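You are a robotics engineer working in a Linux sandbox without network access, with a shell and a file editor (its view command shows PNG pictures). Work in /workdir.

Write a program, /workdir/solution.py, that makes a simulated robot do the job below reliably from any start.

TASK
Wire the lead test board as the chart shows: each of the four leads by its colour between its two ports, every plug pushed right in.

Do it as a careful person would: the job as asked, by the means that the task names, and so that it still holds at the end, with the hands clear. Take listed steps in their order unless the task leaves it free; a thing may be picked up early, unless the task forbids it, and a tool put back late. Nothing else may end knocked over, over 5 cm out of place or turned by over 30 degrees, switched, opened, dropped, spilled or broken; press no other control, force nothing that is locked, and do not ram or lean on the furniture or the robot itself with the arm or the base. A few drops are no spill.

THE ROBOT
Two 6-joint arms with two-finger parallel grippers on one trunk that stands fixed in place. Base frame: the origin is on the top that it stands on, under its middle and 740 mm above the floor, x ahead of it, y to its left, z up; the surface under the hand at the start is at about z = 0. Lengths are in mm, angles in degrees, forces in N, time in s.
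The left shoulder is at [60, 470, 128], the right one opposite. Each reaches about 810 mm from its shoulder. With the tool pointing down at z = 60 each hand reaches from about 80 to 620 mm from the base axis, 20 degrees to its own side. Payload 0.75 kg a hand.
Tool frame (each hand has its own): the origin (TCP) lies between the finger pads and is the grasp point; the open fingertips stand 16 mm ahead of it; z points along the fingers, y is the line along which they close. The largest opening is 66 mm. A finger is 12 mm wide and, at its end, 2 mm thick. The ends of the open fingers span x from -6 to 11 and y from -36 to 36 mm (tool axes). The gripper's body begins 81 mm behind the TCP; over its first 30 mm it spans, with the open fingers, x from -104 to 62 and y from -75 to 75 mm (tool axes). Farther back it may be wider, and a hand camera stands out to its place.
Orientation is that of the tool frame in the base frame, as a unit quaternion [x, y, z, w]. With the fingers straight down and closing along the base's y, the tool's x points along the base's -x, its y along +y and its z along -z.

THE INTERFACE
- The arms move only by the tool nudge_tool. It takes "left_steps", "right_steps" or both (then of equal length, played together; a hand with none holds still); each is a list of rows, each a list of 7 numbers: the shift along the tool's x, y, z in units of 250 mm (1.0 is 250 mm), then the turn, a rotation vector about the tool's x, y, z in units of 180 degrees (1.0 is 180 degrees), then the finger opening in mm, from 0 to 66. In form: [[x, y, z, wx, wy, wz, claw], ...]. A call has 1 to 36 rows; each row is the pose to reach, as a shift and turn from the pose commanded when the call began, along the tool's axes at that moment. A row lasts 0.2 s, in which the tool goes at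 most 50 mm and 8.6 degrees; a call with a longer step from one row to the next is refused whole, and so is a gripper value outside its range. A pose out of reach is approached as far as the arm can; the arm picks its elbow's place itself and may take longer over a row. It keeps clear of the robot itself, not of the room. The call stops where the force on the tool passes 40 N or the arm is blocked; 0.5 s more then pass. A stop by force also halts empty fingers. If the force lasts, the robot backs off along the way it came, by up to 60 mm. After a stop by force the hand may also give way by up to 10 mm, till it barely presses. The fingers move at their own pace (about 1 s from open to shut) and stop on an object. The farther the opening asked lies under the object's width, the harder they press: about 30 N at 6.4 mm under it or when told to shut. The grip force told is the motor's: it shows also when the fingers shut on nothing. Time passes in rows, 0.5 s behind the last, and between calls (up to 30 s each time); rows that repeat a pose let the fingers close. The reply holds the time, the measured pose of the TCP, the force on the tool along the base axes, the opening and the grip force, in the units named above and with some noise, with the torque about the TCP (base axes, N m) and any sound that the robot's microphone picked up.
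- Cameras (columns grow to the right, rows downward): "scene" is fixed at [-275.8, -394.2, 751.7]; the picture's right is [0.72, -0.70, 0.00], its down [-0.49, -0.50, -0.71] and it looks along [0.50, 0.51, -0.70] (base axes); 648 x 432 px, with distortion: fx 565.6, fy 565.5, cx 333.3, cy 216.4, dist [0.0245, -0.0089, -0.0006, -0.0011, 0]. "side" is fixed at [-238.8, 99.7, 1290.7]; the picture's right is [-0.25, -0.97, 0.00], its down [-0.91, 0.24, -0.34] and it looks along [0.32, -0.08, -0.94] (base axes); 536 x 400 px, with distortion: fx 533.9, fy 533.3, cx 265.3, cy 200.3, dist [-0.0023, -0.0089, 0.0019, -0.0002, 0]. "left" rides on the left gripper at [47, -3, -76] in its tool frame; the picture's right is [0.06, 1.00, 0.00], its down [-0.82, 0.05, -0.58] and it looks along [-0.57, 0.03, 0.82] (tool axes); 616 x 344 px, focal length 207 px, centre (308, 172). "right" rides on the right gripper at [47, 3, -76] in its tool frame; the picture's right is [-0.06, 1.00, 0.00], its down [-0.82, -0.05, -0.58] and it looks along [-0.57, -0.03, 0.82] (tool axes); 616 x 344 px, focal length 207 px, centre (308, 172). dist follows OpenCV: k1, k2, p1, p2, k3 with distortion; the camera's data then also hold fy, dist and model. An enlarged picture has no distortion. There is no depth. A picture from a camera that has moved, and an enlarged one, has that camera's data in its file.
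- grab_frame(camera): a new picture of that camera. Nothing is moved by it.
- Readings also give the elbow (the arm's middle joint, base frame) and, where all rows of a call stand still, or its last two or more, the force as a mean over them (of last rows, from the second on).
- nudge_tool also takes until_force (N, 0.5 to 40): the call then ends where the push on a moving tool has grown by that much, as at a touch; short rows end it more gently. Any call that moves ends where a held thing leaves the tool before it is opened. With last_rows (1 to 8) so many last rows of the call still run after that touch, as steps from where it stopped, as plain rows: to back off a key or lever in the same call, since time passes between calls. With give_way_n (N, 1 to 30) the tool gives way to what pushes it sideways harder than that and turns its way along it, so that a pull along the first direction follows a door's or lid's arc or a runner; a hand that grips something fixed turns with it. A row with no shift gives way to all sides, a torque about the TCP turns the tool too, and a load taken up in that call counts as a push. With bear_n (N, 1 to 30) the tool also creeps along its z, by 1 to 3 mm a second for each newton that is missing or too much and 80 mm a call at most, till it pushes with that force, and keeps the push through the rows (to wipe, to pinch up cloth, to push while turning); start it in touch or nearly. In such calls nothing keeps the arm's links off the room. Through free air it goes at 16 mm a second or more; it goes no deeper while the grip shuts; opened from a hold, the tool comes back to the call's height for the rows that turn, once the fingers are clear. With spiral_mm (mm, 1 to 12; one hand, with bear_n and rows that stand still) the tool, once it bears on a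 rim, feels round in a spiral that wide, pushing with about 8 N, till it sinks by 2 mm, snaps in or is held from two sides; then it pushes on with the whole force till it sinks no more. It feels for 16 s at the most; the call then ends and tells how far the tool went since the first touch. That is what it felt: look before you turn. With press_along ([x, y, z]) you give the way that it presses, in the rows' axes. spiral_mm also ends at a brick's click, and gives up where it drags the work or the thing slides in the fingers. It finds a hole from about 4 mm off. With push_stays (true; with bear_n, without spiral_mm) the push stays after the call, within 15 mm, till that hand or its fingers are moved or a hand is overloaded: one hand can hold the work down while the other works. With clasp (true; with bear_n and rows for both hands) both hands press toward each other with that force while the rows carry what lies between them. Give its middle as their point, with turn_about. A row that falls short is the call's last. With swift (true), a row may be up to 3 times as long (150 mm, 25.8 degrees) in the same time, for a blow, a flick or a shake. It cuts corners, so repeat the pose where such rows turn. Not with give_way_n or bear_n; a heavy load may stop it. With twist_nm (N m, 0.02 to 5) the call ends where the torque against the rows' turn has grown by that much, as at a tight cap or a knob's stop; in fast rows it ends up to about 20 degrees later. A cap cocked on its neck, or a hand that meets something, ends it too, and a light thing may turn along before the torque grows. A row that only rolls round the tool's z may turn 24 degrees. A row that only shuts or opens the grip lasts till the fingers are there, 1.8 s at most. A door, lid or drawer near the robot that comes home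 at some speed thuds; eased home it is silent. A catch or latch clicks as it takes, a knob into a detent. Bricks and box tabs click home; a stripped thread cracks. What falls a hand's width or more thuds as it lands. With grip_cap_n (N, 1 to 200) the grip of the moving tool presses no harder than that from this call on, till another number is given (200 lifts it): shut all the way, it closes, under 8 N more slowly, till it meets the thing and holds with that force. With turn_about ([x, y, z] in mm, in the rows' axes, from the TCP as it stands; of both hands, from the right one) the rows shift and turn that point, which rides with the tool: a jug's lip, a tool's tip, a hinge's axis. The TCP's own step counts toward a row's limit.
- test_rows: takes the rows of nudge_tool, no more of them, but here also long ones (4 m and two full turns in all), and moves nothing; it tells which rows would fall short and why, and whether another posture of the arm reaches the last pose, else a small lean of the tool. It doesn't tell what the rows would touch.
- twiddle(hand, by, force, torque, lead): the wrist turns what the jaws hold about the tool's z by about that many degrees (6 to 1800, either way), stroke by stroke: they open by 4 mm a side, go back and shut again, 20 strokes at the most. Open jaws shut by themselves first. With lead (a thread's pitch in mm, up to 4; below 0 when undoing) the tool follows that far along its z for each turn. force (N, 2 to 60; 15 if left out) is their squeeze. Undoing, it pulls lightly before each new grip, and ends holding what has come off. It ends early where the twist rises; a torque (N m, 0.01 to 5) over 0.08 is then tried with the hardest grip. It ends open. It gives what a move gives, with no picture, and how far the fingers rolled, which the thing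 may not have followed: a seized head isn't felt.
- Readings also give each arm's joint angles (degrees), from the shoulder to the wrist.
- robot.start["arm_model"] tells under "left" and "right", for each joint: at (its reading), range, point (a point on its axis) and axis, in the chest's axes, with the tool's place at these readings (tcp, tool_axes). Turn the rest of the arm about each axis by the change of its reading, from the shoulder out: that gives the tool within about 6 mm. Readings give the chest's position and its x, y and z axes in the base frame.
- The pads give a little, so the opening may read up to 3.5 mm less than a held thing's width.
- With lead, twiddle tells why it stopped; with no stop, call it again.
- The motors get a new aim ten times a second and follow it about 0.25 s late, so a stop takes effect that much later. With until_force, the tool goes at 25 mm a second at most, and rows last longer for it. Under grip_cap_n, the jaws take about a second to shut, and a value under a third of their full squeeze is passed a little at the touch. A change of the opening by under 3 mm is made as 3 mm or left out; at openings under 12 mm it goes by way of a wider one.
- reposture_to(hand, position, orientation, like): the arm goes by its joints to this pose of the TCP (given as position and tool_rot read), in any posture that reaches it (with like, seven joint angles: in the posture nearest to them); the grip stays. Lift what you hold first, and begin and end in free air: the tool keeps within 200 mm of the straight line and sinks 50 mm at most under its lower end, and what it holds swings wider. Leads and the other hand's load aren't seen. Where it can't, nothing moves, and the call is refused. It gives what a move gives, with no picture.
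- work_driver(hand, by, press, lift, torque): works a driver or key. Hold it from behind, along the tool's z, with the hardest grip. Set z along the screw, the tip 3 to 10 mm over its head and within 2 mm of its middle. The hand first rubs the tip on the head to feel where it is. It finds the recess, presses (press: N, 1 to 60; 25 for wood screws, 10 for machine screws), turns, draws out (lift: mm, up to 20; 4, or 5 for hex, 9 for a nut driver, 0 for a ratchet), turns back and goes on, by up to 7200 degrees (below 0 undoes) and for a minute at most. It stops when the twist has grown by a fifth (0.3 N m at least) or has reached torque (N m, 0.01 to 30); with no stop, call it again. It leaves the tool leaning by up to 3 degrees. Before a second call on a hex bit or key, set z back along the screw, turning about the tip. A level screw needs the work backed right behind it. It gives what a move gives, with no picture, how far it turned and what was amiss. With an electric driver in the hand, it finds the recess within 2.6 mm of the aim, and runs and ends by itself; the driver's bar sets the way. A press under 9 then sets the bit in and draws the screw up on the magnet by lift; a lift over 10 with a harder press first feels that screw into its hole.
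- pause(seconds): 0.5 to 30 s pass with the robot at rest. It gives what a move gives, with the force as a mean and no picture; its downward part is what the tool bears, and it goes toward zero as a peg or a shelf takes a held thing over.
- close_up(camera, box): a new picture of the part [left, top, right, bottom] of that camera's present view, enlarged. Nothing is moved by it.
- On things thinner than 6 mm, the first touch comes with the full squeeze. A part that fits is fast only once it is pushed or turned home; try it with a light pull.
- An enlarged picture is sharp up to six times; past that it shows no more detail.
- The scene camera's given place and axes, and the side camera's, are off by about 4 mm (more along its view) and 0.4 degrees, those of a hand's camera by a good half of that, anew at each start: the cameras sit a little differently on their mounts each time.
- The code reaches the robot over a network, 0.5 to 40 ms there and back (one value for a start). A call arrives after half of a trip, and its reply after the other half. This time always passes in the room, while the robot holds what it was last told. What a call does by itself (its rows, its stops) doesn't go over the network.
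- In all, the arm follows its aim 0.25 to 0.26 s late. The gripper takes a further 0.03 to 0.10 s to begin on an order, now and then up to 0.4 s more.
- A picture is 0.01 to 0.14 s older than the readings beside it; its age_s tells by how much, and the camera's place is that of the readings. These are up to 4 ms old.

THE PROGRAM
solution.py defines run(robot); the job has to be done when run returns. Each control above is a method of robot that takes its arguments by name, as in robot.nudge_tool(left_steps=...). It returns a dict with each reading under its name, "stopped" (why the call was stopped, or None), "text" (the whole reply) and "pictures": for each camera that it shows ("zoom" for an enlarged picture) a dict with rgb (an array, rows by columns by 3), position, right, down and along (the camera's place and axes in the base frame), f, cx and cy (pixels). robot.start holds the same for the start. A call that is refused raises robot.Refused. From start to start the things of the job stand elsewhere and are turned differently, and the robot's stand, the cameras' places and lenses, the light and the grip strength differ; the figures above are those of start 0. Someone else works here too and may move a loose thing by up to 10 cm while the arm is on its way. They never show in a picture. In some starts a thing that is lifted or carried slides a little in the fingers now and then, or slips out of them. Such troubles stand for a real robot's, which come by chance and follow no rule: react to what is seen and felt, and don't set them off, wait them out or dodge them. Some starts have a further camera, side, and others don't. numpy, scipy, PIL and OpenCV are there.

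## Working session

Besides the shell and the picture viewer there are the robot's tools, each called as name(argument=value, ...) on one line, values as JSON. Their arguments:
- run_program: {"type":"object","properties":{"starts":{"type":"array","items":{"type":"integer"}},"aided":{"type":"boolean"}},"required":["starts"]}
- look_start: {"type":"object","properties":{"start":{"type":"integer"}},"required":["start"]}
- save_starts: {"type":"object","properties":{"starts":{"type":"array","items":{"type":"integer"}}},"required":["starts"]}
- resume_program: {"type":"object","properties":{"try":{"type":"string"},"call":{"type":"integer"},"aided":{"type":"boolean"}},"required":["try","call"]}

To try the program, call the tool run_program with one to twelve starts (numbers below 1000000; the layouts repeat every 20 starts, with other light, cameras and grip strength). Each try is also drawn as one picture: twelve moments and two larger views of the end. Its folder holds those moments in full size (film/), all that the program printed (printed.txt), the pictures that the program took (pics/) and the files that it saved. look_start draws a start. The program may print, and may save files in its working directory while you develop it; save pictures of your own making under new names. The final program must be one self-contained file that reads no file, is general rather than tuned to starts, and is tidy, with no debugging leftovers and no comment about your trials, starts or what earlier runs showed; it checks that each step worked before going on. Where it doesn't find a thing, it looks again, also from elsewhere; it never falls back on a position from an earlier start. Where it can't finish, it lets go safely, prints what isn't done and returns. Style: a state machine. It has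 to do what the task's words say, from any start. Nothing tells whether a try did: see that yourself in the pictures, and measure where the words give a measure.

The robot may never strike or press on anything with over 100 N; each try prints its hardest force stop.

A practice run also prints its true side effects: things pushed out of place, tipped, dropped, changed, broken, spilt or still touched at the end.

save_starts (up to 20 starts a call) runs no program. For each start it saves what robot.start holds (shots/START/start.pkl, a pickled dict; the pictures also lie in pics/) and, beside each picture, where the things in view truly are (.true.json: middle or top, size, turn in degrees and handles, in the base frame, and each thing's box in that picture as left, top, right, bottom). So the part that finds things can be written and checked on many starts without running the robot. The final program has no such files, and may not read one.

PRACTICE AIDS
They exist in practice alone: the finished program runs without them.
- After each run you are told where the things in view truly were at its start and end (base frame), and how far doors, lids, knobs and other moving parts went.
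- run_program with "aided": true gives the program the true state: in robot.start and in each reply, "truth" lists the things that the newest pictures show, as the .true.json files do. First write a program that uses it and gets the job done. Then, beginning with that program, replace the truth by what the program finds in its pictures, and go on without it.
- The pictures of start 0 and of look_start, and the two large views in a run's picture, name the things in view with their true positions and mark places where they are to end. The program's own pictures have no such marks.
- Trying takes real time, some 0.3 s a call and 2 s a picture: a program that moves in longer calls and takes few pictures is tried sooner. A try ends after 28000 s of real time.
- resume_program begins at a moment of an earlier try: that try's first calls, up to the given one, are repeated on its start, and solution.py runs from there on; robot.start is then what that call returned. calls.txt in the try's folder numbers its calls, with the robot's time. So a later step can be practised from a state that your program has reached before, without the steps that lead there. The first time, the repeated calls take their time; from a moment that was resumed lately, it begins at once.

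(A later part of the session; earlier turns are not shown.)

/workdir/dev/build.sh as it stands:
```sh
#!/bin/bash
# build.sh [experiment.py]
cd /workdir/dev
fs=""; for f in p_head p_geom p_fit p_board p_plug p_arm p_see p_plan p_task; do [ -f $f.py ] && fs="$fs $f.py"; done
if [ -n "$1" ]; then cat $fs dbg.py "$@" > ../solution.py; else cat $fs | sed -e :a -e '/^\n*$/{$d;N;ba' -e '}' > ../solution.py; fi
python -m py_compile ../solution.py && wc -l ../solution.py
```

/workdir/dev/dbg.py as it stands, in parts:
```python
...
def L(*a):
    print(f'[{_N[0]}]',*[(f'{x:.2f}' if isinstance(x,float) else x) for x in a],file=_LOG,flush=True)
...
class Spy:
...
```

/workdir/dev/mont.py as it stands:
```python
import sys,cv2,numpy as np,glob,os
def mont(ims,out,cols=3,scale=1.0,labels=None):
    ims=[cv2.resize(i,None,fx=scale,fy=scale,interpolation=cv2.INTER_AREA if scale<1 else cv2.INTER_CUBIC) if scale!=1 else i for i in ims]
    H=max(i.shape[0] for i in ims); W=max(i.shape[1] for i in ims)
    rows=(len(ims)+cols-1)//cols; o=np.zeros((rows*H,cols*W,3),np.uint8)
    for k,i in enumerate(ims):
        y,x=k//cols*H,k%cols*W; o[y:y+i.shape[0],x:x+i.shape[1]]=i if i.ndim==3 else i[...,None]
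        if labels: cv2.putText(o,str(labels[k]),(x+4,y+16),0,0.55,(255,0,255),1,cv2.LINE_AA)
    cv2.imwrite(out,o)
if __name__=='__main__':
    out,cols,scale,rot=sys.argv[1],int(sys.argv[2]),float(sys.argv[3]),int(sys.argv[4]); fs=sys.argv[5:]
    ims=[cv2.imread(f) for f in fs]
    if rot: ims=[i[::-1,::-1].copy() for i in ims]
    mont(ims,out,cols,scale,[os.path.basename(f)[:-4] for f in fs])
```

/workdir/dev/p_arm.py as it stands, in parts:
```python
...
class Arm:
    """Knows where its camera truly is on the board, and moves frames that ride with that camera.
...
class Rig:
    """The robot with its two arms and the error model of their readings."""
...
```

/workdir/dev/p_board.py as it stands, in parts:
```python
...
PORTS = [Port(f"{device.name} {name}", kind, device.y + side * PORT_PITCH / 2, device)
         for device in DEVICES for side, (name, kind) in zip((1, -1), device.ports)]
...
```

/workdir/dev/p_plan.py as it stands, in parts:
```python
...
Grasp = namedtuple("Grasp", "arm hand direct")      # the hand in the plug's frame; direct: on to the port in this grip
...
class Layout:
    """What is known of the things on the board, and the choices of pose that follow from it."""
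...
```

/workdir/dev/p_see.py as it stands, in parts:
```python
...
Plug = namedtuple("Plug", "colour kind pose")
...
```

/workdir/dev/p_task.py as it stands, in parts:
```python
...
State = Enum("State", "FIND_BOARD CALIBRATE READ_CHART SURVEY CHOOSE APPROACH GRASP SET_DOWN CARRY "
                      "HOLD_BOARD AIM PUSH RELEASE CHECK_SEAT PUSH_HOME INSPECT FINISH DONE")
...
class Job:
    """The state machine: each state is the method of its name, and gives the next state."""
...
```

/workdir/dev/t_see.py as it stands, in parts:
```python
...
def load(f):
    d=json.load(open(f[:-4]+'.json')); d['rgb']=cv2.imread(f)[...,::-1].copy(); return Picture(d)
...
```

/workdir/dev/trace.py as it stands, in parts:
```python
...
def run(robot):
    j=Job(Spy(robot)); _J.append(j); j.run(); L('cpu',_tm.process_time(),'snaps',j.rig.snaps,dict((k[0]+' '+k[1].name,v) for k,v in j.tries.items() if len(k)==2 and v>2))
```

```bash
cd /workdir/dev; cat p_plan.py; cat trace.py dbg.py dl.py
```

```text
# ---------------------------------------------------------------- choosing poses for the hands

Grasp = namedtuple("Grasp", "arm hand direct")      # the hand in the plug's frame; direct: on to the port in this grip
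FINGER_BALLS = np.array([[FINGER_NEAR, 1, 15, 1], [FINGER_FAR, 1, 15, 1], [10, 8, -5, 3], [-8, 4, -5, 2],
                         [15, 18, -31, 4], [-15, 9, -30, 3], [24, 22, -55, 5], [-17, 20, -55, 5]])
BODY_BALLS = np.array([[8, 71, -85, 4.5], [-8, 71, -85, 4.5], [0, 63, -93, 13], [0, 40, -93, 13], [0, 15, -93, 13],
                       [-88, 12, -122, 17], [-60, 12, -122, 17], [-30, 12, -122, 17], [50, 10, -88, 18],
                       [0, 0, -135, 42], [0, 0, -180, 42], [45, 0, -130, 25]])
CHART_BLOCK = ((190, -300, 0), (400, 320, 270))
MAST_RADIUS = 50.0


def hand_balls(hand, opening):
    """The middles and radii of balls that fill out the hand at this pose."""
    half = np.vstack([FINGER_BALLS + [0, opening / 2, 0, 0], BODY_BALLS])
    balls = np.vstack([half, half * [1, -1, 1, 1]])
    return apply(hand, balls[:, :3]), balls[:, 3]


def gap_to_boxes(points, radii, boxes):
    low, high = np.array(boxes, float).transpose(1, 0, 2)[:, :, None]
    return (np.linalg.norm(np.maximum(np.maximum(low - points, points - high), 0), axis=-1) - radii).min()


def gap_between(first, second):
    return (np.linalg.norm(first[0][:, None] - second[0], axis=-1) - first[1][:, None] - second[1]).min()


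def grasp_pose(shape, tilt, roll=0, shift=0, reverse=False):
    """The hand in the frame of a lying plug, with the fingertips just clear of the ground; angles in degrees."""
    rotation = rot(0, math.radians(roll)) @ hand_rotation(0, math.radians(tilt))
    corner = [shift - 6, 0, 1 - shape.height / 2 + abs(math.sin(math.radians(roll))) * (shape.width / 2 + 4)]
    return frame((-shape.body / 2, 0, 0), rot(2, np.pi * reverse)) @ frame(corner - rotation @ FINGERTIP, rotation)


def squared(shape, pose):
    """Where a plug, given in the hand's frame, comes to lie once the fingers have closed on it."""
    along = unit(pose[:3, 0] * [1, 0, 1])
    across = np.array([0, np.sign(pose[1, 1]), 0])
    centre = apply(pose, [-shape.body / 2, 0, 0]) * [1, 0, 1]
    return frame(centre + along * shape.body / 2, np.column_stack([along, across, np.cross(along, across)]))


class Layout:
    """What is known of the things on the board, and the choices of pose that follow from it."""

    def __init__(self, arms):
        self.arms = arms
        self.seated = set()     # ports
        self.lying = []         # plugs
        self.cords = {colour: np.zeros(PLAN[0].shape, bool) for colour in COLOURS}

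    def forget(self, plug):
        self.lying = [other for other in self.lying if other is not plug]

    def add(self, plug, most):
        """Takes in a sighting; of `most` such plugs the oldest sighting gives way."""
        apart = [other for other in self.lying if other.colour != plug.colour or np.linalg.norm(middle(other) - middle(plug)) > 12]
        alike = [other for other in apart if other[:2] == plug[:2]] + [plug]
        self.lying = [other for other in apart if other[:2] != plug[:2]] + alike[max(len(alike) - most, 0):]

    def cover(self, pose, xs, ys, colours):
        """The share of a grid of places round a plug on which a cord or a plug of these colours was seen."""
        cells = np.rint(apply(pose, [[x, y, 0] for x in xs for y in ys])[:, :2] - PLAN[:, 0, 0]).astype(int)
        rows, columns = np.clip(cells, 0, np.array(PLAN[0].shape) - 1).T
        return np.any([self.cords[colour][rows, columns] for colour in colours], axis=0).mean()

    def strain(self, arm, hand, opening):
        """How awkward this pose of a hand is: 0 if easy, and over 100 if it is out of reach or touches something."""
        points, radii = hand_balls(hand, opening)
        plugs = [((25, port.y - 9, PORT_Z - 7), (FACE_X, port.y + 9, PORT_Z + 7)) for port in self.seated]
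        mast = np.linalg.norm(apply(arm.board_in_base(), points)[:, :2], axis=1) - radii - MAST_RADIUS
        room = min(gap_to_boxes(points, radii, [*HOUSINGS, DOCK_REST, CHART_BLOCK, *plugs]), mast.min())
        margin = arm.margin(arm.joints_for(hand, arm.hand))
        return max(0, 20 - margin) ** 2 / 40 + 0.8 * max(0, 7 - room) + 100 * (margin < 1 or room < 2)

    def strain_at_port(self, arm, port, in_hand):
        return self.strain(arm, seat(port) @ inv(in_hand), SHAPES[port.kind].width)

    def choose_grasp(self, plug, port, failures):
        """The easiest grasp of a lying plug; after failures another place along its body is favoured."""
        shape, best, least = SHAPES[plug.kind], None, 100
        neighbours = [(inv(other.pose), SHAPES[other.kind]) for other in self.lying
                      if other is not plug and np.linalg.norm(middle(other) - middle(plug)) < 60]
        sides = [side * (shape.width / 2 + gap) for side in (1, -1) for gap in (3, 5, 7)]
        favoured = (0, -5, 3)[failures % 3]
        for arm, reverse, shift, tilt, roll in itertools.product(
                self.arms, (False, True), (0, -5, 3), (20, 14, 26, 6, 36), (0, 7, -7, 14, -14)):
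            cost = 10 * reverse + 0.4 * abs(shift - favoured) + 0.15 * abs(tilt - 20) + 0.2 * abs(roll)
            if cost >= least:
                continue
            hand = grasp_pose(shape, tilt, roll, shift, reverse)
            pose = plug.pose @ hand
            cost += max(self.strain(arm, lifted(pose, height), shape.width + 14) for height in (0, 60))
            cost += 20 * self.cover(plug.pose, apply(hand, FINGERTIP - [5, 0, 0])[0] + np.arange(-6, 7, 2), sides, COLOURS)
            points, radii = hand_balls(pose, shape.width + 12)
            cost += sum(2 * max(0, 3 - gap_to_boxes(apply(into, points), radii, [((-near.body, -near.width / 2, -6), (near.tip, near.width / 2, 6))]))
                        for into, near in neighbours)
            onward = 100 if reverse else self.strain_at_port(arm, port, squared(shape, inv(hand)))
            if cost + min(onward, 7) < least:
                best, least = Grasp(arm, hand, onward < 7), cost + min(onward, 7)
        return best

    def choose_set_down(self, arm, plug, in_hand, port):
        """A free place for the held plug from which a hand can take it on to its port."""
        shape, usual = SHAPES[plug.kind], grasp_pose(SHAPES[plug.kind], 20)
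        onward = {taker: self.strain_at_port(taker, port, inv(usual)) for taker in self.arms}
        taker = min(onward, key=onward.get)
        others = [colour for colour in COLOURS if colour != plug.colour]
        best, least = None, np.inf
        for x, y, yaw in itertools.product(range(-120, 1, 20), range(-125, 126, 25), np.radians(range(-90, 91, 15))):
            pose, turn = lying_pose(shape, x, y, yaw), wrap(yaw - heading(plug.pose))
            cost = 2 * abs(turn) + 0.01 * np.linalg.norm(middle(plug)[:2] - (x, y))
            cost += sum(max(0, 60 - np.linalg.norm(middle(other)[:2] - (x, y))) for other in self.lying)
            if cost < least:
                cost += 60 * self.cover(pose, range(-shape.body - 16, shape.tip + 6, 2), range(-22, 23, 2), others)
            if cost < least:
                cost += self.strain(arm, pose @ inv(in_hand), shape.width + 14)
            if cost < least:
                sprung = lying_pose(shape, x, y, yaw - 0.25 * turn)
                cost += max(self.strain(taker, place @ usual, shape.width + 14) for place in (pose, sprung))
            if cost < least:
                best, least = pose, cost
        return best

    def choose_hold(self, arm, port, working):
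        """A place on top of a housing for the closed fingertips, near the port but clear of the working hand."""
        best, least = None, 100
        for device, share, yaw, tilt in itertools.product(DEVICES, (-1, -0.5, 0, 0.5, 1), (0, 20, 40, 55), (20, 30, 40)):
            on_pad = device.name == "PHONE DOCK"
            y = device.y + share * (device.width / 2 - 22)
            tip = hand_pose(FACE_X + 23, y, device.top + 1.5 + 2 * on_pad, -arm.sign * yaw, tilt)
            hand, apart = tip @ frame(-FINGERTIP), arm.sign * (y - port.y)
            cost = 0.04 * apart + 0.02 * abs(yaw - 40) + 0.05 * tilt
            if apart > 165 and cost < least:
                cost += max(self.strain(arm, lifted(hand, height), 0) for height in (10, 35))
                gap = min(gap_between(hand_balls(frame(way) @ hand, 0), working) for way in ((0, 0, 0), (-70, 0, 35)))
                cost += 0.2 * max(0, 50 - gap) + 100 * (gap < 20)
                if cost < least:
                    best, least = tip, cost
        return best




def _wrap(cls,name,after):
    f=getattr(cls,name)
    def g(self,*a,**k):
        t=_tm.time(); r=f(self,*a,**k); after(self,r,*a,**k); return r
    setattr(cls,name,g)
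def _pl(p): return f'{p.colour} {p.kind} {middle(p).round(0)} {np.degrees(heading(p.pose)):.0f}'
def _state(name):
    def after(j,r):
        x=''
        if name in('survey',): x=[_pl(p) for p in j.layout.lying]
        if name in('choose','approach') and j.plan: x=f'{j.port.name} {_pl(j.plug)} {j.plan.arm.side} direct={j.plan.direct} hand {j.plan.hand[:3,3].round(0)} z {j.plan.hand[:3,2]}'
        if name=='grasp': x=f'w {j.arm.width} grip {j.rig.reply[j.arm.side+"_grip_force"]}'
        if name=='hold_board' and j.holder: x=f'{j.holder.where(j.holder.hand@frame(FINGERTIP))[:3,3]} F {j.holder.force}'
        if name=='read_chart': x=list(j.chart.values())
        if name=='set_down' and j.layout.lying: x=_pl(j.layout.lying[-1])
        L(f'== {name} -> {r.name}',x,f't={j.rig.reply["time_s"] if j.rig else 0}')
    _wrap(Job,name,after)
for _s in State:
    if _s is not State.DONE: _state(_s.name.lower())
_wrap(Job,'push_with',lambda j,r,F: L('    push',F,j.tip(),j.arm.force))
_wrap(Job,'see_held',lambda j,r,p: (L('    held',r,sd(inv(j.arm.hand@squared(j.shape,inv(j.plan.hand)))@j.held),_LAST[-2].merit,_LAST[-1].merit,_LAST[-2].surprise),show('held',draw(_LAST[-2]))))
_wrap(Job,'see_ports',lambda j,r,a,ps: ([L('    port',p.name,T is not None and sd(T)) for p,T in r.items()],L('    merits',_LAST[-2].merit,_LAST[-1].merit),show('port',draw(_LAST[-2]))))
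_wrap(Arm,'see_board',lambda a,r,ps: (r is None or r.support<.75 or r.surprise>3.5) and (L('    board',a.side,r and (r.matched,round(r.support,2),round(r.surprise,1))),r is None and show('noboard',ps[0].rgb[...,::-1])))
_wrap(Arm,'move',lambda a,r,g,p,*x,**k: r or L('    move short',a.side,sd(inv(g[-1])@a.where(p))))
_LAST=[]; _fp=fit_plug
def fit_plug(*a):
    f=_fp(*a); _LAST.append(f); del _LAST[:-2]; return f
_press=Arm.press
def _p2(a,g,p,F):
    r=_press(a,g,p,F)
    if F[0]==3: L('    touch',_J[0].tip())
    return r
Arm.press=_p2; _J=[]
def run(robot):
    j=Job(Spy(robot)); _J.append(j); j.run(); L('cpu',_tm.process_time(),'snaps',j.rig.snaps,dict((k[0]+' '+k[1].name,v) for k,v in j.tries.items() if len(k)==2 and v>2))
import pickle as _pk, time as _tm
np.set_printoptions(precision=2, suppress=True, linewidth=200)
_LOG=open('log.txt','w'); _REC=[]; _N=[0]
def L(*a):
    print(f'[{_N[0]}]',*[(f'{x:.2f}' if isinstance(x,float) else x) for x in a],file=_LOG,flush=True)
def sd(T):
    s=step_of(T); return f'{s[:3]} {np.degrees(s[3:])}'
class Spy:
    def __init__(s,robot): s._r=robot; s.start=robot.start; s.Refused=robot.Refused; s.truth=robot.start.get('truth')
    def __getattr__(s,name):
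        def f(**k):
            r=getattr(s._r,name)(**k); _N[0]+=1
            if r.get('truth'): s.truth=r['truth']
            extra=[l for l in r['text'].split('\n') if not l.startswith(('left_','right_','chest','head','time','left j','right j')) and name not in('close_up','grab_frame')]
            extra=[e for e in extra if not e.startswith(('stops so','stopped in'))]
            if extra or r.get('stopped'): L('  robot:',(r.get('stopped') or '')[:90],extra)
            return r
        return f
def draw(fit,k=0):
    pic=fit.pictures[k]; im=pic.rgb[...,::-1].copy(); im[cv2.morphologyEx(pic.hidden,cv2.MORPH_GRADIENT,np.ones((2,2)))>0]=(128,0,128); return overlay(im,fit,k)
def overlay(im,fit,k=0):
    n=0; pic=fit.pictures[k]
    for s in getattr(fit,'sets',[]):
        for q,g in zip(pic.project(apply(fit.pose,s.outline.point)),fit.good[n:n+s.count]): cv2.circle(im,(int(np.clip(q[0],-99,9999)*16),int(np.clip(q[1],-99,9999)*16)),18,(255,255,0) if g else (255,0,255),-1,cv2.LINE_AA,4)
        n+=s.count
    return im
def show(name,im): cv2.imwrite(f'd{_N[0]:04d}_{name}.jpg',im,[1,90])
def keep(name,**k): _pk.dump(k,open(f'k{_N[0]:04d}_{name}.pkl','wb'))
def board_truth(things):
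    b=[t for t in things if t['name']=='lead test board'][0]; return frame(b['centre'][:2]+[0],rot(2,np.radians(b['yaw']+90)))
import os,pickle,time,json
for f in('p_head','p_geom','p_fit','p_board','p_plug','p_arm','p_see','p_plan','p_task'):
    if os.path.exists(f'/workdir/dev/{f}.py'): exec(compile(open(f'/workdir/dev/{f}.py').read(),f,'exec'))
from mont import mont
np.set_printoptions(precision=2, suppress=True, linewidth=190)
def draw(fit,k=0,scale=1,pose=None):
    pic=fit.pictures[k]; im=cv2.resize(pic.rgb[...,::-1],None,fx=scale,fy=scale,interpolation=cv2.INTER_CUBIC)
    im[cv2.resize(cv2.morphologyEx(pic.hidden,cv2.MORPH_GRADIENT,np.ones((2,2))),im.shape[1::-1])>0]=(255,0,255)
    n=0
    for s in fit.sets:
        px=(pic.project(apply(fit.pose,s.outline.point))+.5)*scale-.5
        for q,g in zip(px,fit.good[n:n+s.count]): cv2.circle(im,(int(np.clip(q[0],-99,9999)*16),int(np.clip(q[1],-99,9999)*16)),18,(255,255,0) if g else (255,0,255),-1,cv2.LINE_AA,4)
        n+=s.count
    return im
def board_truth(things):
    b=[t for t in things if t['name']=='lead test board'][0]; return frame(b['centre'][:2]+[0],rot(2,np.radians(b['yaw']+90)))
```

```bash
cd /workdir/dev; cat p_task.py; tail -15 ../runs/015_start19/calls.txt | cut -c1-200
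```

```text
# ---------------------------------------------------------------- the job

State = Enum("State", "FIND_BOARD CALIBRATE READ_CHART SURVEY CHOOSE APPROACH GRASP SET_DOWN CARRY "
                      "HOLD_BOARD AIM PUSH RELEASE CHECK_SEAT PUSH_HOME INSPECT FINISH DONE")

# Poses (x, y, z, yaw, tilt) of the left hand on the board; the right hand's are their mirror images.
PARKED = (-70, 320, 150, 0, 20)
CALIBRATION_VIEWS = ((-70, 150, 150, 0, 20), (-50, 110, 90, -15, 20), (-40, 100, 80, -55, 25), (-20, 170, 70, 10, 20))
SURVEY_VIEWS = ((-105, 45, 165, 0, 3), (-10, 90, 130, -10, 0), (-105, 190, 165, 0, 3), (-10, 230, 130, 0, 0),
                (-190, 120, 165, -20, -5), (-60, 20, 110, -60, 5), (-105, 320, 165, 0, 3), (-190, 250, 165, 0, -5))
CHART_VIEW = (-90, 30, 190, -8, 45)
HOLD_READING = 21.0                         # N, with the joints' friction in it
ENTRY_FORCES, SEATING_FORCES, SHOULDER_FORCES = (6, 9, 12), (15, 17.5, 20, 22), (6, 12, 16, 20, 24, 27)
SEATED_DEPTH = -0.8                         # mm from the seat, as the pictures measure it
MOST_TRIES = {"search": 4, "approach": 14, "aim": 24, "push home": 3, "hold": 4, "inspect": 4}


def view_pose(arm, view):
    x, y, z, yaw, tilt = view
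    return hand_pose(x, arm.sign * y, z, arm.sign * yaw, tilt)


class Job:
    """The state machine: each state is the method of its name, and gives the next state."""

    def __init__(self, robot):
        self.robot = robot
        self.rig = self.layout = self.scene_board = None
        self.chart = {}                     # port: colour
        self.tries, self.given_up = Counter(), set()
        self.surveyed = False               # nothing has been moved since the last survey
        self.port = self.plug = self.plan = self.arm = None
        self.held = self.grasped = None     # the plug in the camera's frame: as last seen, and as it was taken
        self.holder = None                  # the arm that holds the board down
        self.entered = self.standing = None

    def run(self):
        state = State.FIND_BOARD
        while state is not State.DONE:
            try:
                state = getattr(self, state.name.lower())()
            except (self.robot.Refused, np.linalg.LinAlgError) as error:
                print(f"{state.name} failed: {error}")
                state = State.DONE if state is State.FINISH else State.FINISH

    # -- helpers

    @property
    def shape(self):
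        return SHAPES[self.port.kind]

    def open_ports(self):
        return [port for port in PORTS if port not in self.layout.seated | self.given_up]

    def may_try(self, what):
        """Counts a try at the present port, and gives the port up after too many."""
        self.tries[what, self.port] += 1
        if self.tries[what, self.port] > MOST_TRIES[what]:
            self.given_up.add(self.port)
        return self.port not in self.given_up

    def before_port(self, gap, aside=(0, 0)):
        """The plug with its tip this far before the port's mouth."""
        return frame((-gap - self.shape.tip, *aside)) @ seat(self.port)

    def tip(self):
        """The held plug's tip from the port's mouth: inward, to the left, upward."""
        return apply(inv(seat(self.port)) @ self.arm.where(self.held), [self.shape.tip, 0, 0])

    def holding(self):
        return self.held is not None and self.arm.width > 6

    def park(self, arm):
        """Takes a hand off the board's housings, and aside."""
        if arm is self.holder:
            self.holder = None
            arm.press(arm.where(arm.hand), arm.hand, np.zeros(3))
            arm.move([lifted(arm.where(arm.hand), 35), frame((-70, 0, 35)) @ arm.where(arm.hand)], arm.hand, pace=12)
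            self.rig.loosen(1.5, 0.3)
        if distance(arm.where(arm.hand), view_pose(arm, PARKED)) > 30:
            arm.travel(view_pose(arm, PARKED), arm.hand, FULL_OPENING)

    def open_and_rise(self):
        self.held = None
        self.arm.grip(self.shape.width + 12)
        self.arm.note(self.rig.reply)
        hand = self.arm.where(self.arm.hand)
        self.arm.move([frame((-6, 0, 25)) @ hand, frame((-15, 0, 50)) @ hand], self.arm.hand, pace=10)

    def lose_plug(self):
        self.open_and_rise()
        return State.SURVEY

    # -- looking

    def fixed_picture(self, camera="scene"):
        return Picture(self.robot.grab_frame(camera=camera)["pictures"][camera])

    def without_plugs(self, arm, picture):
        """A copy of a hand's picture in which the seated plugs and the held one are hidden."""
        picture = copy.copy(picture)
        picture.hidden = picture.hidden.copy()
        for port in self.layout.seated:
            hide_plug(picture, SHAPES[port.kind], inv(arm.camera()) @ seat(port))
        if arm is self.arm and self.held is not None:
            hide_plug(picture, self.shape, self.held)
        return picture

    def sight(self, arm, pictures):
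        """Places the arm by the board in its pictures. If the board isn't there, the scene camera tells where it went."""
        if arm.see_board([self.without_plugs(arm, picture) for picture in pictures]):
            return True
        board, fit = find_board(self.fixed_picture())
        if fit.support > 0.4:
            self.rig.loosen(6, 1, step_of(inv(self.scene_board) @ board))
            self.scene_board = board
        return bool(arm.see_board([self.without_plugs(arm, picture) for picture in pictures]))

    def kinds(self, colour):
        return [port.kind for port in PORTS if self.chart[port] == colour and port not in self.layout.seated]

    def map_leads(self, arm, picture, colours=()):
        """Enters the cords that a picture shows in the map, and the plugs of these colours in the layout."""
        picture, camera = self.without_plugs(arm, picture), arm.camera()
        pixels, shown = plan_view(picture, camera)
        for colour in COLOURS:
            level = picture.sample(tint(picture, colour), pixels) * shown
            self.layout.cords[colour][shown] = level[shown] > 0.4
            kinds = self.kinds(colour)
            for place in plug_places(level > LEAD_LEVELS[colour]) if colour in colours else ():
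                plug = identify_plug(picture, camera, colour, sorted(set(kinds)), place)
                if plug:
                    self.layout.add(plug, kinds.count(plug.kind))

    def plugs_for(self, port):
        return [plug for plug in self.layout.lying if plug[:2] == (self.chart[port], port.kind)]

    def see_held(self, picture):
        """Measures the plug in the fingers, also if it has slid there."""
        fit, slid = (fit_plug(picture, self.plug.colour, self.shape, self.grasped, body_spread(self.shape, self.grasped, *doubt))
                     for doubt in (((1.5, 0.6, 0.6), (1.5, 1.5, 1.5)), ((6, 0.8, 4), (3, 14, 2))))
        if slid.merit > fit.merit + 0.08 or fit.surprise > 5:
            fit, self.grasped = slid, slid.pose
        if fit.support > 0.6:
            self.held = fit.pose
        return fit.support > 0.6

    def gauge(self):
        """Measures the held plug and the board from where the hand stands."""
        pictures = [self.arm.picture(apply(self.held, [-12, 0, 0]), 3.5), self.arm.picture()]
        return self.see_held(pictures[0]) and self.sight(self.arm, pictures)

    def see_ports(self, arm, ports):
        """Looks at a device; gives for each of these ports its plug's pose from the seat, or None if it has none."""
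        device = ports[0].device
        views = [hand_pose(x, device.y + arm.sign * y, 95, -arm.sign * yaw, 15) for x, y, yaw in ((-15, 0, 0), (-25, 45, 25), (-30, 90, 45))]
        arm.travel(min(views, key=lambda view: self.layout.strain(arm, view, FULL_OPENING)), arm.hand, FULL_OPENING)
        pictures = [arm.picture(), arm.picture(apply(inv(arm.camera()), (FACE_X - 15, device.y, PORT_Z)), 3.0)]
        self.sight(arm, pictures)
        found = {}
        for port in ports:
            shape, pose = SHAPES[port.kind], inv(arm.camera()) @ seat(port)
            home, loose = (fit_plug(pictures[1], self.chart[port], shape, pose, adjoint(pose) @ spread(*doubt))
                           for doubt in (((3, 0.5, 0.3), 1.5), ((6, 1, 1), (3, 10, 8))))
            fit = loose if loose.merit > home.merit + 0.1 else home
            found[port] = inv(pose) @ fit.pose if fit.support > 0.55 else None
        return found

    # -- states: getting to know the place

    def find_board(self):
        cameras = [camera for camera in ("scene", "side") if camera in self.robot.start["pictures"]]
        for camera in 2 * cameras:
            board, fit = find_board(self.fixed_picture(camera))
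            if fit.support > 0.4:
                self.rig, self.scene_board = Rig(self.robot, board), board
                self.layout = Layout(self.rig.arms)
                return State.CALIBRATE
        print("The test board wasn't found.")
        return State.FINISH

    def calibrate(self):
        for arm in self.rig.arms:
            fingers, sightings = arm.see_fingers(), 0
            for view in CALIBRATION_VIEWS:
                arm.move([lifted(view_pose(arm, view), 0 if sightings else 150 - view[2])], arm.hand)
                sightings += self.sight(arm, [arm.picture()])
                fingers = fingers or arm.see_fingers()
            self.park(arm)
            if not fingers or sightings < 2:
                print(f"The {arm.side} hand's camera doesn't make out its fingers and the board.")
                return State.FINISH
        return State.READ_CHART

    def chart_views(self):
        for camera in ("scene", "side"):
            if camera in self.robot.start["pictures"]:
                whole = Picture(self.robot.start["pictures"][camera])
                pixels = whole.project(apply(inv(whole.pose) @ self.scene_board, CHART_ZONE))
                box = np.clip([pixels.min(0), pixels.max(0)], 0, [whole.width, whole.height]).ravel().tolist()
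                picture = Picture(self.robot.close_up(camera=camera, box=box)["pictures"]["zoom"])
                yield picture, inv(self.scene_board) @ picture.pose
        for arm in self.rig.arms:
            self.park(self.rig.other(arm))
            arm.travel(view_pose(arm, CHART_VIEW), arm.hand)
            yield arm.picture(apply(inv(arm.camera()), CHART_ZONE.mean(0)), 2.2), arm.camera()

    def read_chart(self):
        for picture, camera in self.chart_views():
            colours = read_chart(picture, camera)
            if colours:
                self.chart = dict(zip(PORTS, colours))
                return State.SURVEY
        print("The chart couldn't be read.")
        return State.FINISH

    def survey(self):
        """Looks down on the board from one place after another, till there is a plug for each open port."""
        for view, arm in itertools.product(SURVEY_VIEWS, self.rig.arms):
            pose = view_pose(arm, view)
            if self.layout.strain(arm, pose, FULL_OPENING) < 100:
                self.park(self.rig.other(arm))
                arm.travel(pose, arm.hand, FULL_OPENING)
                self.sight(arm, [arm.picture()])
                self.map_leads(arm, arm.picture(np.array([0, -0.3, 1]), 1.7), COLOURS)
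                wanted = Counter((self.chart[port], port.kind) for port in self.open_ports())
                if not wanted - Counter(plug[:2] for plug in self.layout.lying):
                    break
        self.surveyed = True
        return State.CHOOSE

    def choose(self):
        """Leads that stay on their side come first, and plugs near the devices, so that few cords fall on plugs."""
        pairs = [(port, plug) for port in self.open_ports() for plug in self.plugs_for(port)]
        if not pairs:
            if not self.open_ports():
                return State.INSPECT
            self.port = self.open_ports()[0]
            return State.SURVEY if self.may_try("search") else State.CHOOSE
        crossings = Counter(plug.colour for port, plug in pairs if middle(plug)[1] * port.y < 0)
        nearest = {colour: max(middle(plug)[0] for _, plug in pairs if plug.colour == colour) for _, (colour, *_) in pairs}
        begun = {self.chart[port] for port in self.layout.seated}
        self.port, self.plug = min(pairs, key=lambda pair: (
            pair[0] != self.port, pair[1].colour not in begun, 30 * crossings[pair[1].colour] - nearest[pair[1].colour],
            -middle(pair[1])[0], -abs(pair[0].y)))
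        self.plan = self.layout.choose_grasp(self.plug, self.port, self.tries["miss", self.port])
        if self.plan and not self.plan.direct and not self.surveyed:
            return State.SURVEY
        if not self.may_try("approach"):
            return State.CHOOSE
        return State.APPROACH if self.plan else State.SURVEY

    # -- states: taking a plug

    def approach(self):
        """Hovers over the plug and looks closely; if it lies otherwise than thought, the choice is made anew."""
        arm, plug = self.plan.arm, self.plug
        self.arm = arm
        self.park(self.rig.other(arm))
        arm.travel(lifted(plug.pose @ self.plan.hand, 30), arm.hand, self.shape.width + 22)
        wide = arm.picture()
        self.sight(arm, [wide])
        close = arm.picture(apply(inv(arm.camera()), middle(plug)), 3.5)
        self.layout.forget(plug)
        kinds = self.kinds(plug.colour)
        seen = identify_plug(close, arm.camera(), plug.colour, sorted(set(kinds)), (*middle(plug)[:2], heading(plug.pose)))
        if not seen:
            self.map_leads(arm, wide, [plug.colour])
            self.map_leads(arm, close, [plug.colour])
            return State.CHOOSE if self.plugs_for(self.port) else State.SURVEY
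        self.layout.add(seen, kinds.count(seen.kind))
        self.map_leads(arm, close)
        plan = seen.kind == plug.kind and self.layout.choose_grasp(seen, self.port, self.tries["miss", self.port])
        if plan and plan.arm is arm:
            change = step_of(inv(lifted(seen.pose @ plan.hand, 30)) @ arm.where(arm.hand))
            if np.linalg.norm(change[:3]) < 14 and np.linalg.norm(change[3:]) < math.radians(20):
                self.plug, self.plan = seen, plan
                return State.GRASP
        return State.CHOOSE

    def grasp(self):
        arm, shape, goal = self.arm, self.shape, self.plug.pose @ self.plan.hand
        self.surveyed = False
        if arm.move([lifted(goal, 15)], arm.hand, 8, shape.width + 12) and arm.move([goal], arm.hand, 3):
            arm.settle(goal, arm.hand, 1.2)
            in_hand = squared(shape, inv(arm.where(arm.hand)) @ self.plug.pose)
            arm.grip(0)
            if -3 < arm.width - shape.width < 1:
                self.held = self.grasped = arm.hand @ in_hand
                self.layout.forget(self.plug)
                self.layout.cords[self.plug.colour][:] = False
                arm.move([lifted(arm.where(self.held), 40)], self.held, pace=10)
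                if not self.holding():
                    return self.lose_plug()
                return State.CARRY if self.plan.direct else State.SET_DOWN
        self.tries["miss", self.port] += 1
        self.open_and_rise()
        return State.CHOOSE

    def set_down(self):
        """Lays the plug where a hand can take it afresh."""
        arm = self.arm
        if self.holder:
            self.park(self.holder)
        in_hand = inv(arm.hand) @ self.held
        place = self.layout.choose_set_down(arm, self.plug, in_hand, self.port)
        arm.travel(lifted(place, 25), self.held)
        if self.holding():
            self.gauge()
            points, radii = hand_balls(place @ inv(self.held) @ arm.hand, arm.width)
            arm.move([lifted(place, max(0.5, BOARD_TOP + 0.5 - (points[:, 2] - radii).min()))], self.held, pace=4)
        if not self.holding():
            return self.lose_plug()
        self.open_and_rise()
        self.layout.add(self.plug._replace(pose=place), self.kinds(self.plug.colour).count(self.plug.kind))
        self.surveyed = True
        return State.CHOOSE

    # -- states: plugging in

    def carry(self):
        arm = self.arm
        for gap in (45, 20):
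            if not arm.travel(self.before_port(gap), self.held) if gap > 20 else not arm.move([self.before_port(gap)], self.held, 10):
                break
            if gap > 20 and not self.sight(arm, [arm.picture()]):
                break
        else:
            if self.holding():
                return State.HOLD_BOARD
        return State.SET_DOWN if self.holding() else self.lose_plug()

    def hold_board(self):
        """The free hand presses its closed fingertips on a housing, so that the board doesn't slide."""
        arm = self.rig.other(self.arm)
        tip = arm.hand @ frame(FINGERTIP)
        working = [seat(self.port) @ frame((-back, 0, 0)) @ grasp_pose(self.shape, 20) for back in (0, 40)]
        balls = [hand_balls(hand, 30) for hand in working + [self.arm.where(self.arm.hand)]]
        spot = self.layout.choose_hold(arm, self.port, [np.concatenate(part) for part in zip(*balls)])
        if spot is not None and self.holder is None:
            arm.travel(frame((-70, 0, 35)) @ spot, tip, FULL_OPENING)
            self.sight(arm, [arm.picture()])
            self.holder = arm
            if arm.move([lifted(spot, 30), lifted(spot, 8)], tip, 10, opening=0):
                for depth in range(0, 9, 2):
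                    if not arm.press(lifted(spot, -depth), tip, np.array([0, 0, -11.0])) or arm.force[2] > HOLD_READING:
                        break
            self.rig.loosen(1, 0.2)
            self.tries["hold", self.port] += 1
            if arm.force[2] < HOLD_READING - 6 and self.tries["hold", self.port] < MOST_TRIES["hold"]:
                self.park(arm)
                return State.HOLD_BOARD
        return State.PUSH_HOME if self.held is None else State.AIM

    def push_with(self, force):
        """Pushes the held plug along the port's axis; a force of 0 eases the push off."""
        depth = min(self.tip()[0] + (1 if force else -1.5), self.shape.tip + 1)
        return self.arm.press(self.before_port(-depth), self.held, np.array([force, 0, 0.0]))

    def aim(self):
        """Touches the port lightly, stroke after stroke, till the tip gives way under a gentle push."""
        arm, aside = self.arm, np.zeros(2)
        self.entered = self.rig.snaps
        for stroke in itertools.count():
            if not self.holding():
                return self.lose_plug()
            if not self.may_try("aim"):
                return State.SET_DOWN
            if stroke % 3 == 0:
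                arm.move([self.before_port(7)], self.held, pace=5)
                if not self.gauge() or self.layout.strain_at_port(arm, self.port, inv(arm.hand) @ self.held) > 100:
                    arm.move([self.before_port(40)], self.held, pace=10)
                    return State.SET_DOWN if self.holding() else self.lose_plug()
            arm.move([self.before_port(12, aside)], self.held, pace=4)
            arm.press(self.before_port(-0.5, aside), self.held, np.array([3.0, 0, 0]))
            inward, *miss = self.tip()
            if np.hypot(*miss) < 1.6 or inward > 3:
                depths = [self.push_with(force) and self.tip()[0] for force in ENTRY_FORCES]
                if depths[-1] - depths[0] > 1.1 or depths[-1] > 4 or self.rig.snaps > self.entered:
                    return State.PUSH
                self.push_with(0)
            aside = np.clip(aside - 0.4 * np.array(miss), -2, 2)

    def push(self):
        """Pushes harder step by step till the plug snaps in, or slides in the fingers."""
        for force in SEATING_FORCES:
            if self.rig.snaps > self.entered or self.tip()[0] > self.shape.tip + 3.5 or not self.push_with(force):
                break
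        self.push_with(0)
        if self.rig.snaps == self.entered and self.holding() and self.gauge() and self.tip()[0] < 3:
            return State.AIM
        return State.RELEASE

    def release(self):
        self.open_and_rise()
        return State.CHECK_SEAT

    def check_seat(self):
        self.layout.seated.add(self.port)
        self.standing = self.see_ports(self.arm, [self.port])[self.port]
        if self.standing is not None and self.standing[0, 3] > SEATED_DEPTH:
            return State.CHOOSE
        self.layout.seated.remove(self.port)
        if self.standing is None:
            return State.SURVEY
        return State.HOLD_BOARD if self.may_try("push home") else State.CHOOSE

    def push_home(self):
        """Takes a plug that stands out by its sleeve, and pushes on the back of its body."""
        arm, shape = self.arm, self.shape
        hand = grasp_pose(shape, 20, shift=-shape.body / 2 - 4.5)
        goal = seat(self.port) @ self.standing @ hand
        self.entered = self.rig.snaps
        if arm.travel(lifted(goal, 25), arm.hand, 22) and self.sight(arm, [arm.picture()]) and arm.move([goal], arm.hand, 4):
            arm.settle(goal, arm.hand, 1.2)
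            arm.grip(0)
            self.held = arm.hand @ inv(hand)
            for force in SHOULDER_FORCES:
                if self.rig.snaps > self.entered or not self.push_with(force):
                    break
            self.push_with(0)
        return State.RELEASE

    # -- states: the end

    def inspect(self):
        """Looks at every plug once more, as a cord may have pulled at it since."""
        self.tries["inspect"] += 1
        for device in DEVICES if self.tries["inspect"] <= MOST_TRIES["inspect"] else ():
            ports = [port for port in self.layout.seated if port.device is device]
            if ports:
                self.arm = self.rig.arms[device.y < 0]
                self.park(self.rig.other(self.arm))
                for self.port, pose in self.see_ports(self.arm, ports).items():
                    if pose is None or pose[0, 3] <= SEATED_DEPTH:
                        return State.CHECK_SEAT
        return State.FINISH

    def finish(self):
        if self.holding():
            self.set_down()
        for arm in self.rig.arms if self.rig else ():
            self.park(arm)
        left = [port.name for port in PORTS if not self.layout or port not in self.layout.seated]
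        print("Not done: " + ", ".join(left) if left else "All eight plugs are in as the chart shows.")
        return State.DONE


def run(robot):
    Job(robot).run()
96 139.0 s nudge_tool
97 139.0 s grab_frame
98 139.1 s close_up
99 145.2 s nudge_tool
100 145.2 s grab_frame
101 145.3 s close_up
102 147.2 s nudge_tool
103 149.1 s nudge_tool
104 150.0 s nudge_tool
105 150.9 s nudge_tool
106 153.1 s nudge_tool
107 154.6 s nudge_tool
108 155.5 s nudge_tool
109 158.0 s nudge_tool
110 162.6 s nudge_tool
```

```bash
cd /workdir/dev; sed -i 's/cost += 60 \* self.cover(pose, range(-shape.body - 16, shape.tip + 6, 2)/cost += 60 * self.cover(pose, np.arange(-shape.body - 16, shape.tip + 6, 2)/' p_plan.py
python - <<'E'
s=open('trace.py').read()
s=s.replace("""        L(f'== {name} -> {r.name}',x,f't={j.rig.reply["time_s"] if j.rig else 0}')
""","""        L(f'== {name} -> {r.name}',x,f't={j.rig.reply["time_s"] if j.rig else 0}')
        if r.name in('CHOOSE','SET_DOWN','CARRY','AIM','INSPECT'): _checkpoint(j,r)
""")
s=s.replace("def _state(name):","""def _flat(x):
    if isinstance(x,Arm): return ('@arm',x.side)
    if isinstance(x,Port): return ('@port',x.name)
    if isinstance(x,Plug): return ('@plug',x.colour,x.kind,x.pose)
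    if isinstance(x,Grasp): return ('@grasp',x.arm.side,x.hand,x.direct)
    if isinstance(x,Counter): return ('@counter',[(_flat(k),v) for k,v in x.items()])
    if isinstance(x,dict): return ('@dict',[(_flat(k),_flat(v)) for k,v in x.items()])
    if isinstance(x,np.ndarray) and x.dtype==bool: return ('@bits',np.packbits(x),x.shape)
    if type(x) in(list,tuple,set): return ('@'+type(x).__name__,[_flat(v) for v in x])
    return x
def _unflat(x,arms):
    if type(x) is not tuple: return x
    k=x[0]; u=lambda v:_unflat(v,arms)
    if k=='@arm': return arms[x[1]]
    if k=='@port': return [p for p in PORTS if p.name==x[1]][0]
    if k=='@plug': return Plug(*x[1:])
    if k=='@grasp': return Grasp(arms[x[1]],*x[2:])
    if k=='@counter': return Counter({u(a):b for a,b in x[1]})
    if k=='@dict': return {u(a):u(b) for a,b in x[1]}
    if k=='@bits': return np.unpackbits(x[1])[:np.prod(x[2])].reshape(x[2]).astype(bool)
    return {'@list':list,'@tuple':tuple,'@set':set}[k](u(v) for v in x[1])
def _checkpoint(j,state):
    f=lambda o,skip:{k:_flat(v) for k,v in o.__dict__.items() if k not in skip}
    rep={k:v for k,v in j.rig.reply.items() if k not in('pictures','truth')}
    d=dict(state=state.name,job=f(j,('robot','rig','layout')),rig=f(j.rig,('robot','reply')),reply=rep,layout=f(j.layout,()),arms={a.side:f(a,('rig',)) for a in j.rig.arms})
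    import gzip; _pk.dump(d,gzip.open(f'c{_N[0]:04d}_{state.name}.pkl','wb',1))
def restore(path,robot):
    import gzip; d=_pk.load(gzip.open(path)); arms={s:Arm.__new__(Arm) for s in('left','right')}
    j=Job(robot); j.rig=Rig.__new__(Rig); j.layout=Layout.__new__(Layout); j.rig.robot=robot; j.rig.reply=d['reply']
    for o,k in((j,d['job']),(j.rig,d['rig']),(j.layout,d['layout']),*[(arms[s],d['arms'][s]) for s in arms]):
        o.__dict__.update({a:_unflat(b,arms) for a,b in k.items()})
    for a in arms.values(): a.rig=j.rig
    return j,State[d['state']]
def _state(name):""")
s=s.replace("""    j=Job(Spy(robot)); _J.append(j); j.run();""","""    if globals().get('RESUME'):
        j,st=restore(RESUME,Spy(robot)); _N[0]=int(RESUME.split('/')[-1][1:5]); _J.append(j)
        robot.start['pictures']={**_pk.load(open(RESUME.rsplit('/',1)[0]+'/start.pkl','rb'))}
        _pk.dump(robot.start['pictures'],open('start.pkl','wb'))
        while st is not State.DONE: st=getattr(j,st.name.lower())()
        return
    _pk.dump(robot.start['pictures'],open('start.pkl','wb'))
    j=Job(Spy(robot)); _J.append(j); j.run();""")
open('trace.py','w').write(s)
E
./build.sh trace.py; df -h /workdir | tail -1; du -sh /workdir/runs
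```

```text
1599 ../solution.py
/dev/vda        252G  2.3G   79G   3% /
588M	/workdir/runs
```

run_program(starts=[19], aided=true)

```text
start 19: the program ran to its end; ended at 1426 s after 1036 calls; force stops 0; side effects: none; picture: runs/016_start19/film.png
truly, at the start (base frame, mm): red lead middle [188.0, -216.0, 10.0]; red wide plug middle [165.0, -73.0, 13.0], turned 0.0 degrees; red narrow plug middle [209.0, -71.0, 13.0], turned 0.0 degrees; yellow lead middle [185.0, 213.0, 10.0]; yellow wide plug middle [164.0, 69.0, 13.0], turned -180.0 degrees; yellow barrel plug middle [208.0, 69.0, 14.0], turned -180.0 degrees; blue lead middle [281.0, 213.0, 10.0]; blue wide plug middle [260.0, 69.0, 13.0], turned -180.0 degrees; blue narrow plug middle [304.0, 69.0, 13.0], turned -180.0 degrees; green lead middle [284.0, -215.0, 10.0]; green jack plug middle [261.0, -68.0, 14.0], turned 0.0 degrees; green jack plug middle [305.0, -68.0, 14.0], turned 0.0 degrees; lead test board middle [294.0, -1.0, 69.0], turned -90.0 degrees; wiring chart middle [593.0, 2.0, 133.0], turned -89.0 degrees; blue polishing cloth middle [359.0, 524.0, 18.0], its own corners [[299.0, 597.0, 9.0], [337.0, 515.0, 1.0], [346.0, 469.0, 4.0], [412.0, 604.0, 1.0]], 26% lying open
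truly, at the end (base frame, mm): red lead middle [282.0, 140.0, 21.0]; red wide plug middle [329.0, 110.0, 20.0], turned -127.0 degrees; red narrow plug middle [350.0, 271.0, 40.0], turned -89.0 degrees; yellow lead middle [286.0, 119.0, 22.0]; yellow wide plug middle [349.0, 217.0, 39.0], turned -88.0 degrees; yellow barrel plug middle [350.0, -54.0, 39.0], turned -90.0 degrees; blue lead middle [301.0, -41.0, 19.0]; blue wide plug middle [345.0, 57.0, 37.0], turned -75.0 degrees; blue narrow plug middle [352.0, -219.0, 40.0], turned -91.0 degrees; green lead middle [279.0, -231.0, 22.0]; green jack plug middle [354.0, -108.0, 40.0], turned -89.0 degrees; green jack plug middle [355.0, -272.0, 40.0], turned -90.0 degrees; blue polishing cloth middle [359.0, 524.0, 18.0], its own corners [[299.0, 597.0, 9.0], [337.0, 515.0, 1.0], [346.0, 469.0, 4.0], [412.0, 604.0, 1.0]], 26% lying open; purple t-shirt middle [418.0, -568.0, 44.0], its own corners (two of the hem, then the upper outer ends) [[512.0, -560.0, 4.0], [408.0, -587.0, 2.0], [499.0, -439.0, 12.0], [487.0, -627.0, 1.0]], the middle of its top edge [308.0, -536.0, 4.0], 12% lying open; lead test board middle [296.0, -1.0, 69.0], turned -90.0 degrees
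Not done: METER OUT, POWER PACK OUT A, POWER PACK OUT B, PHONE DOCK POWER
```

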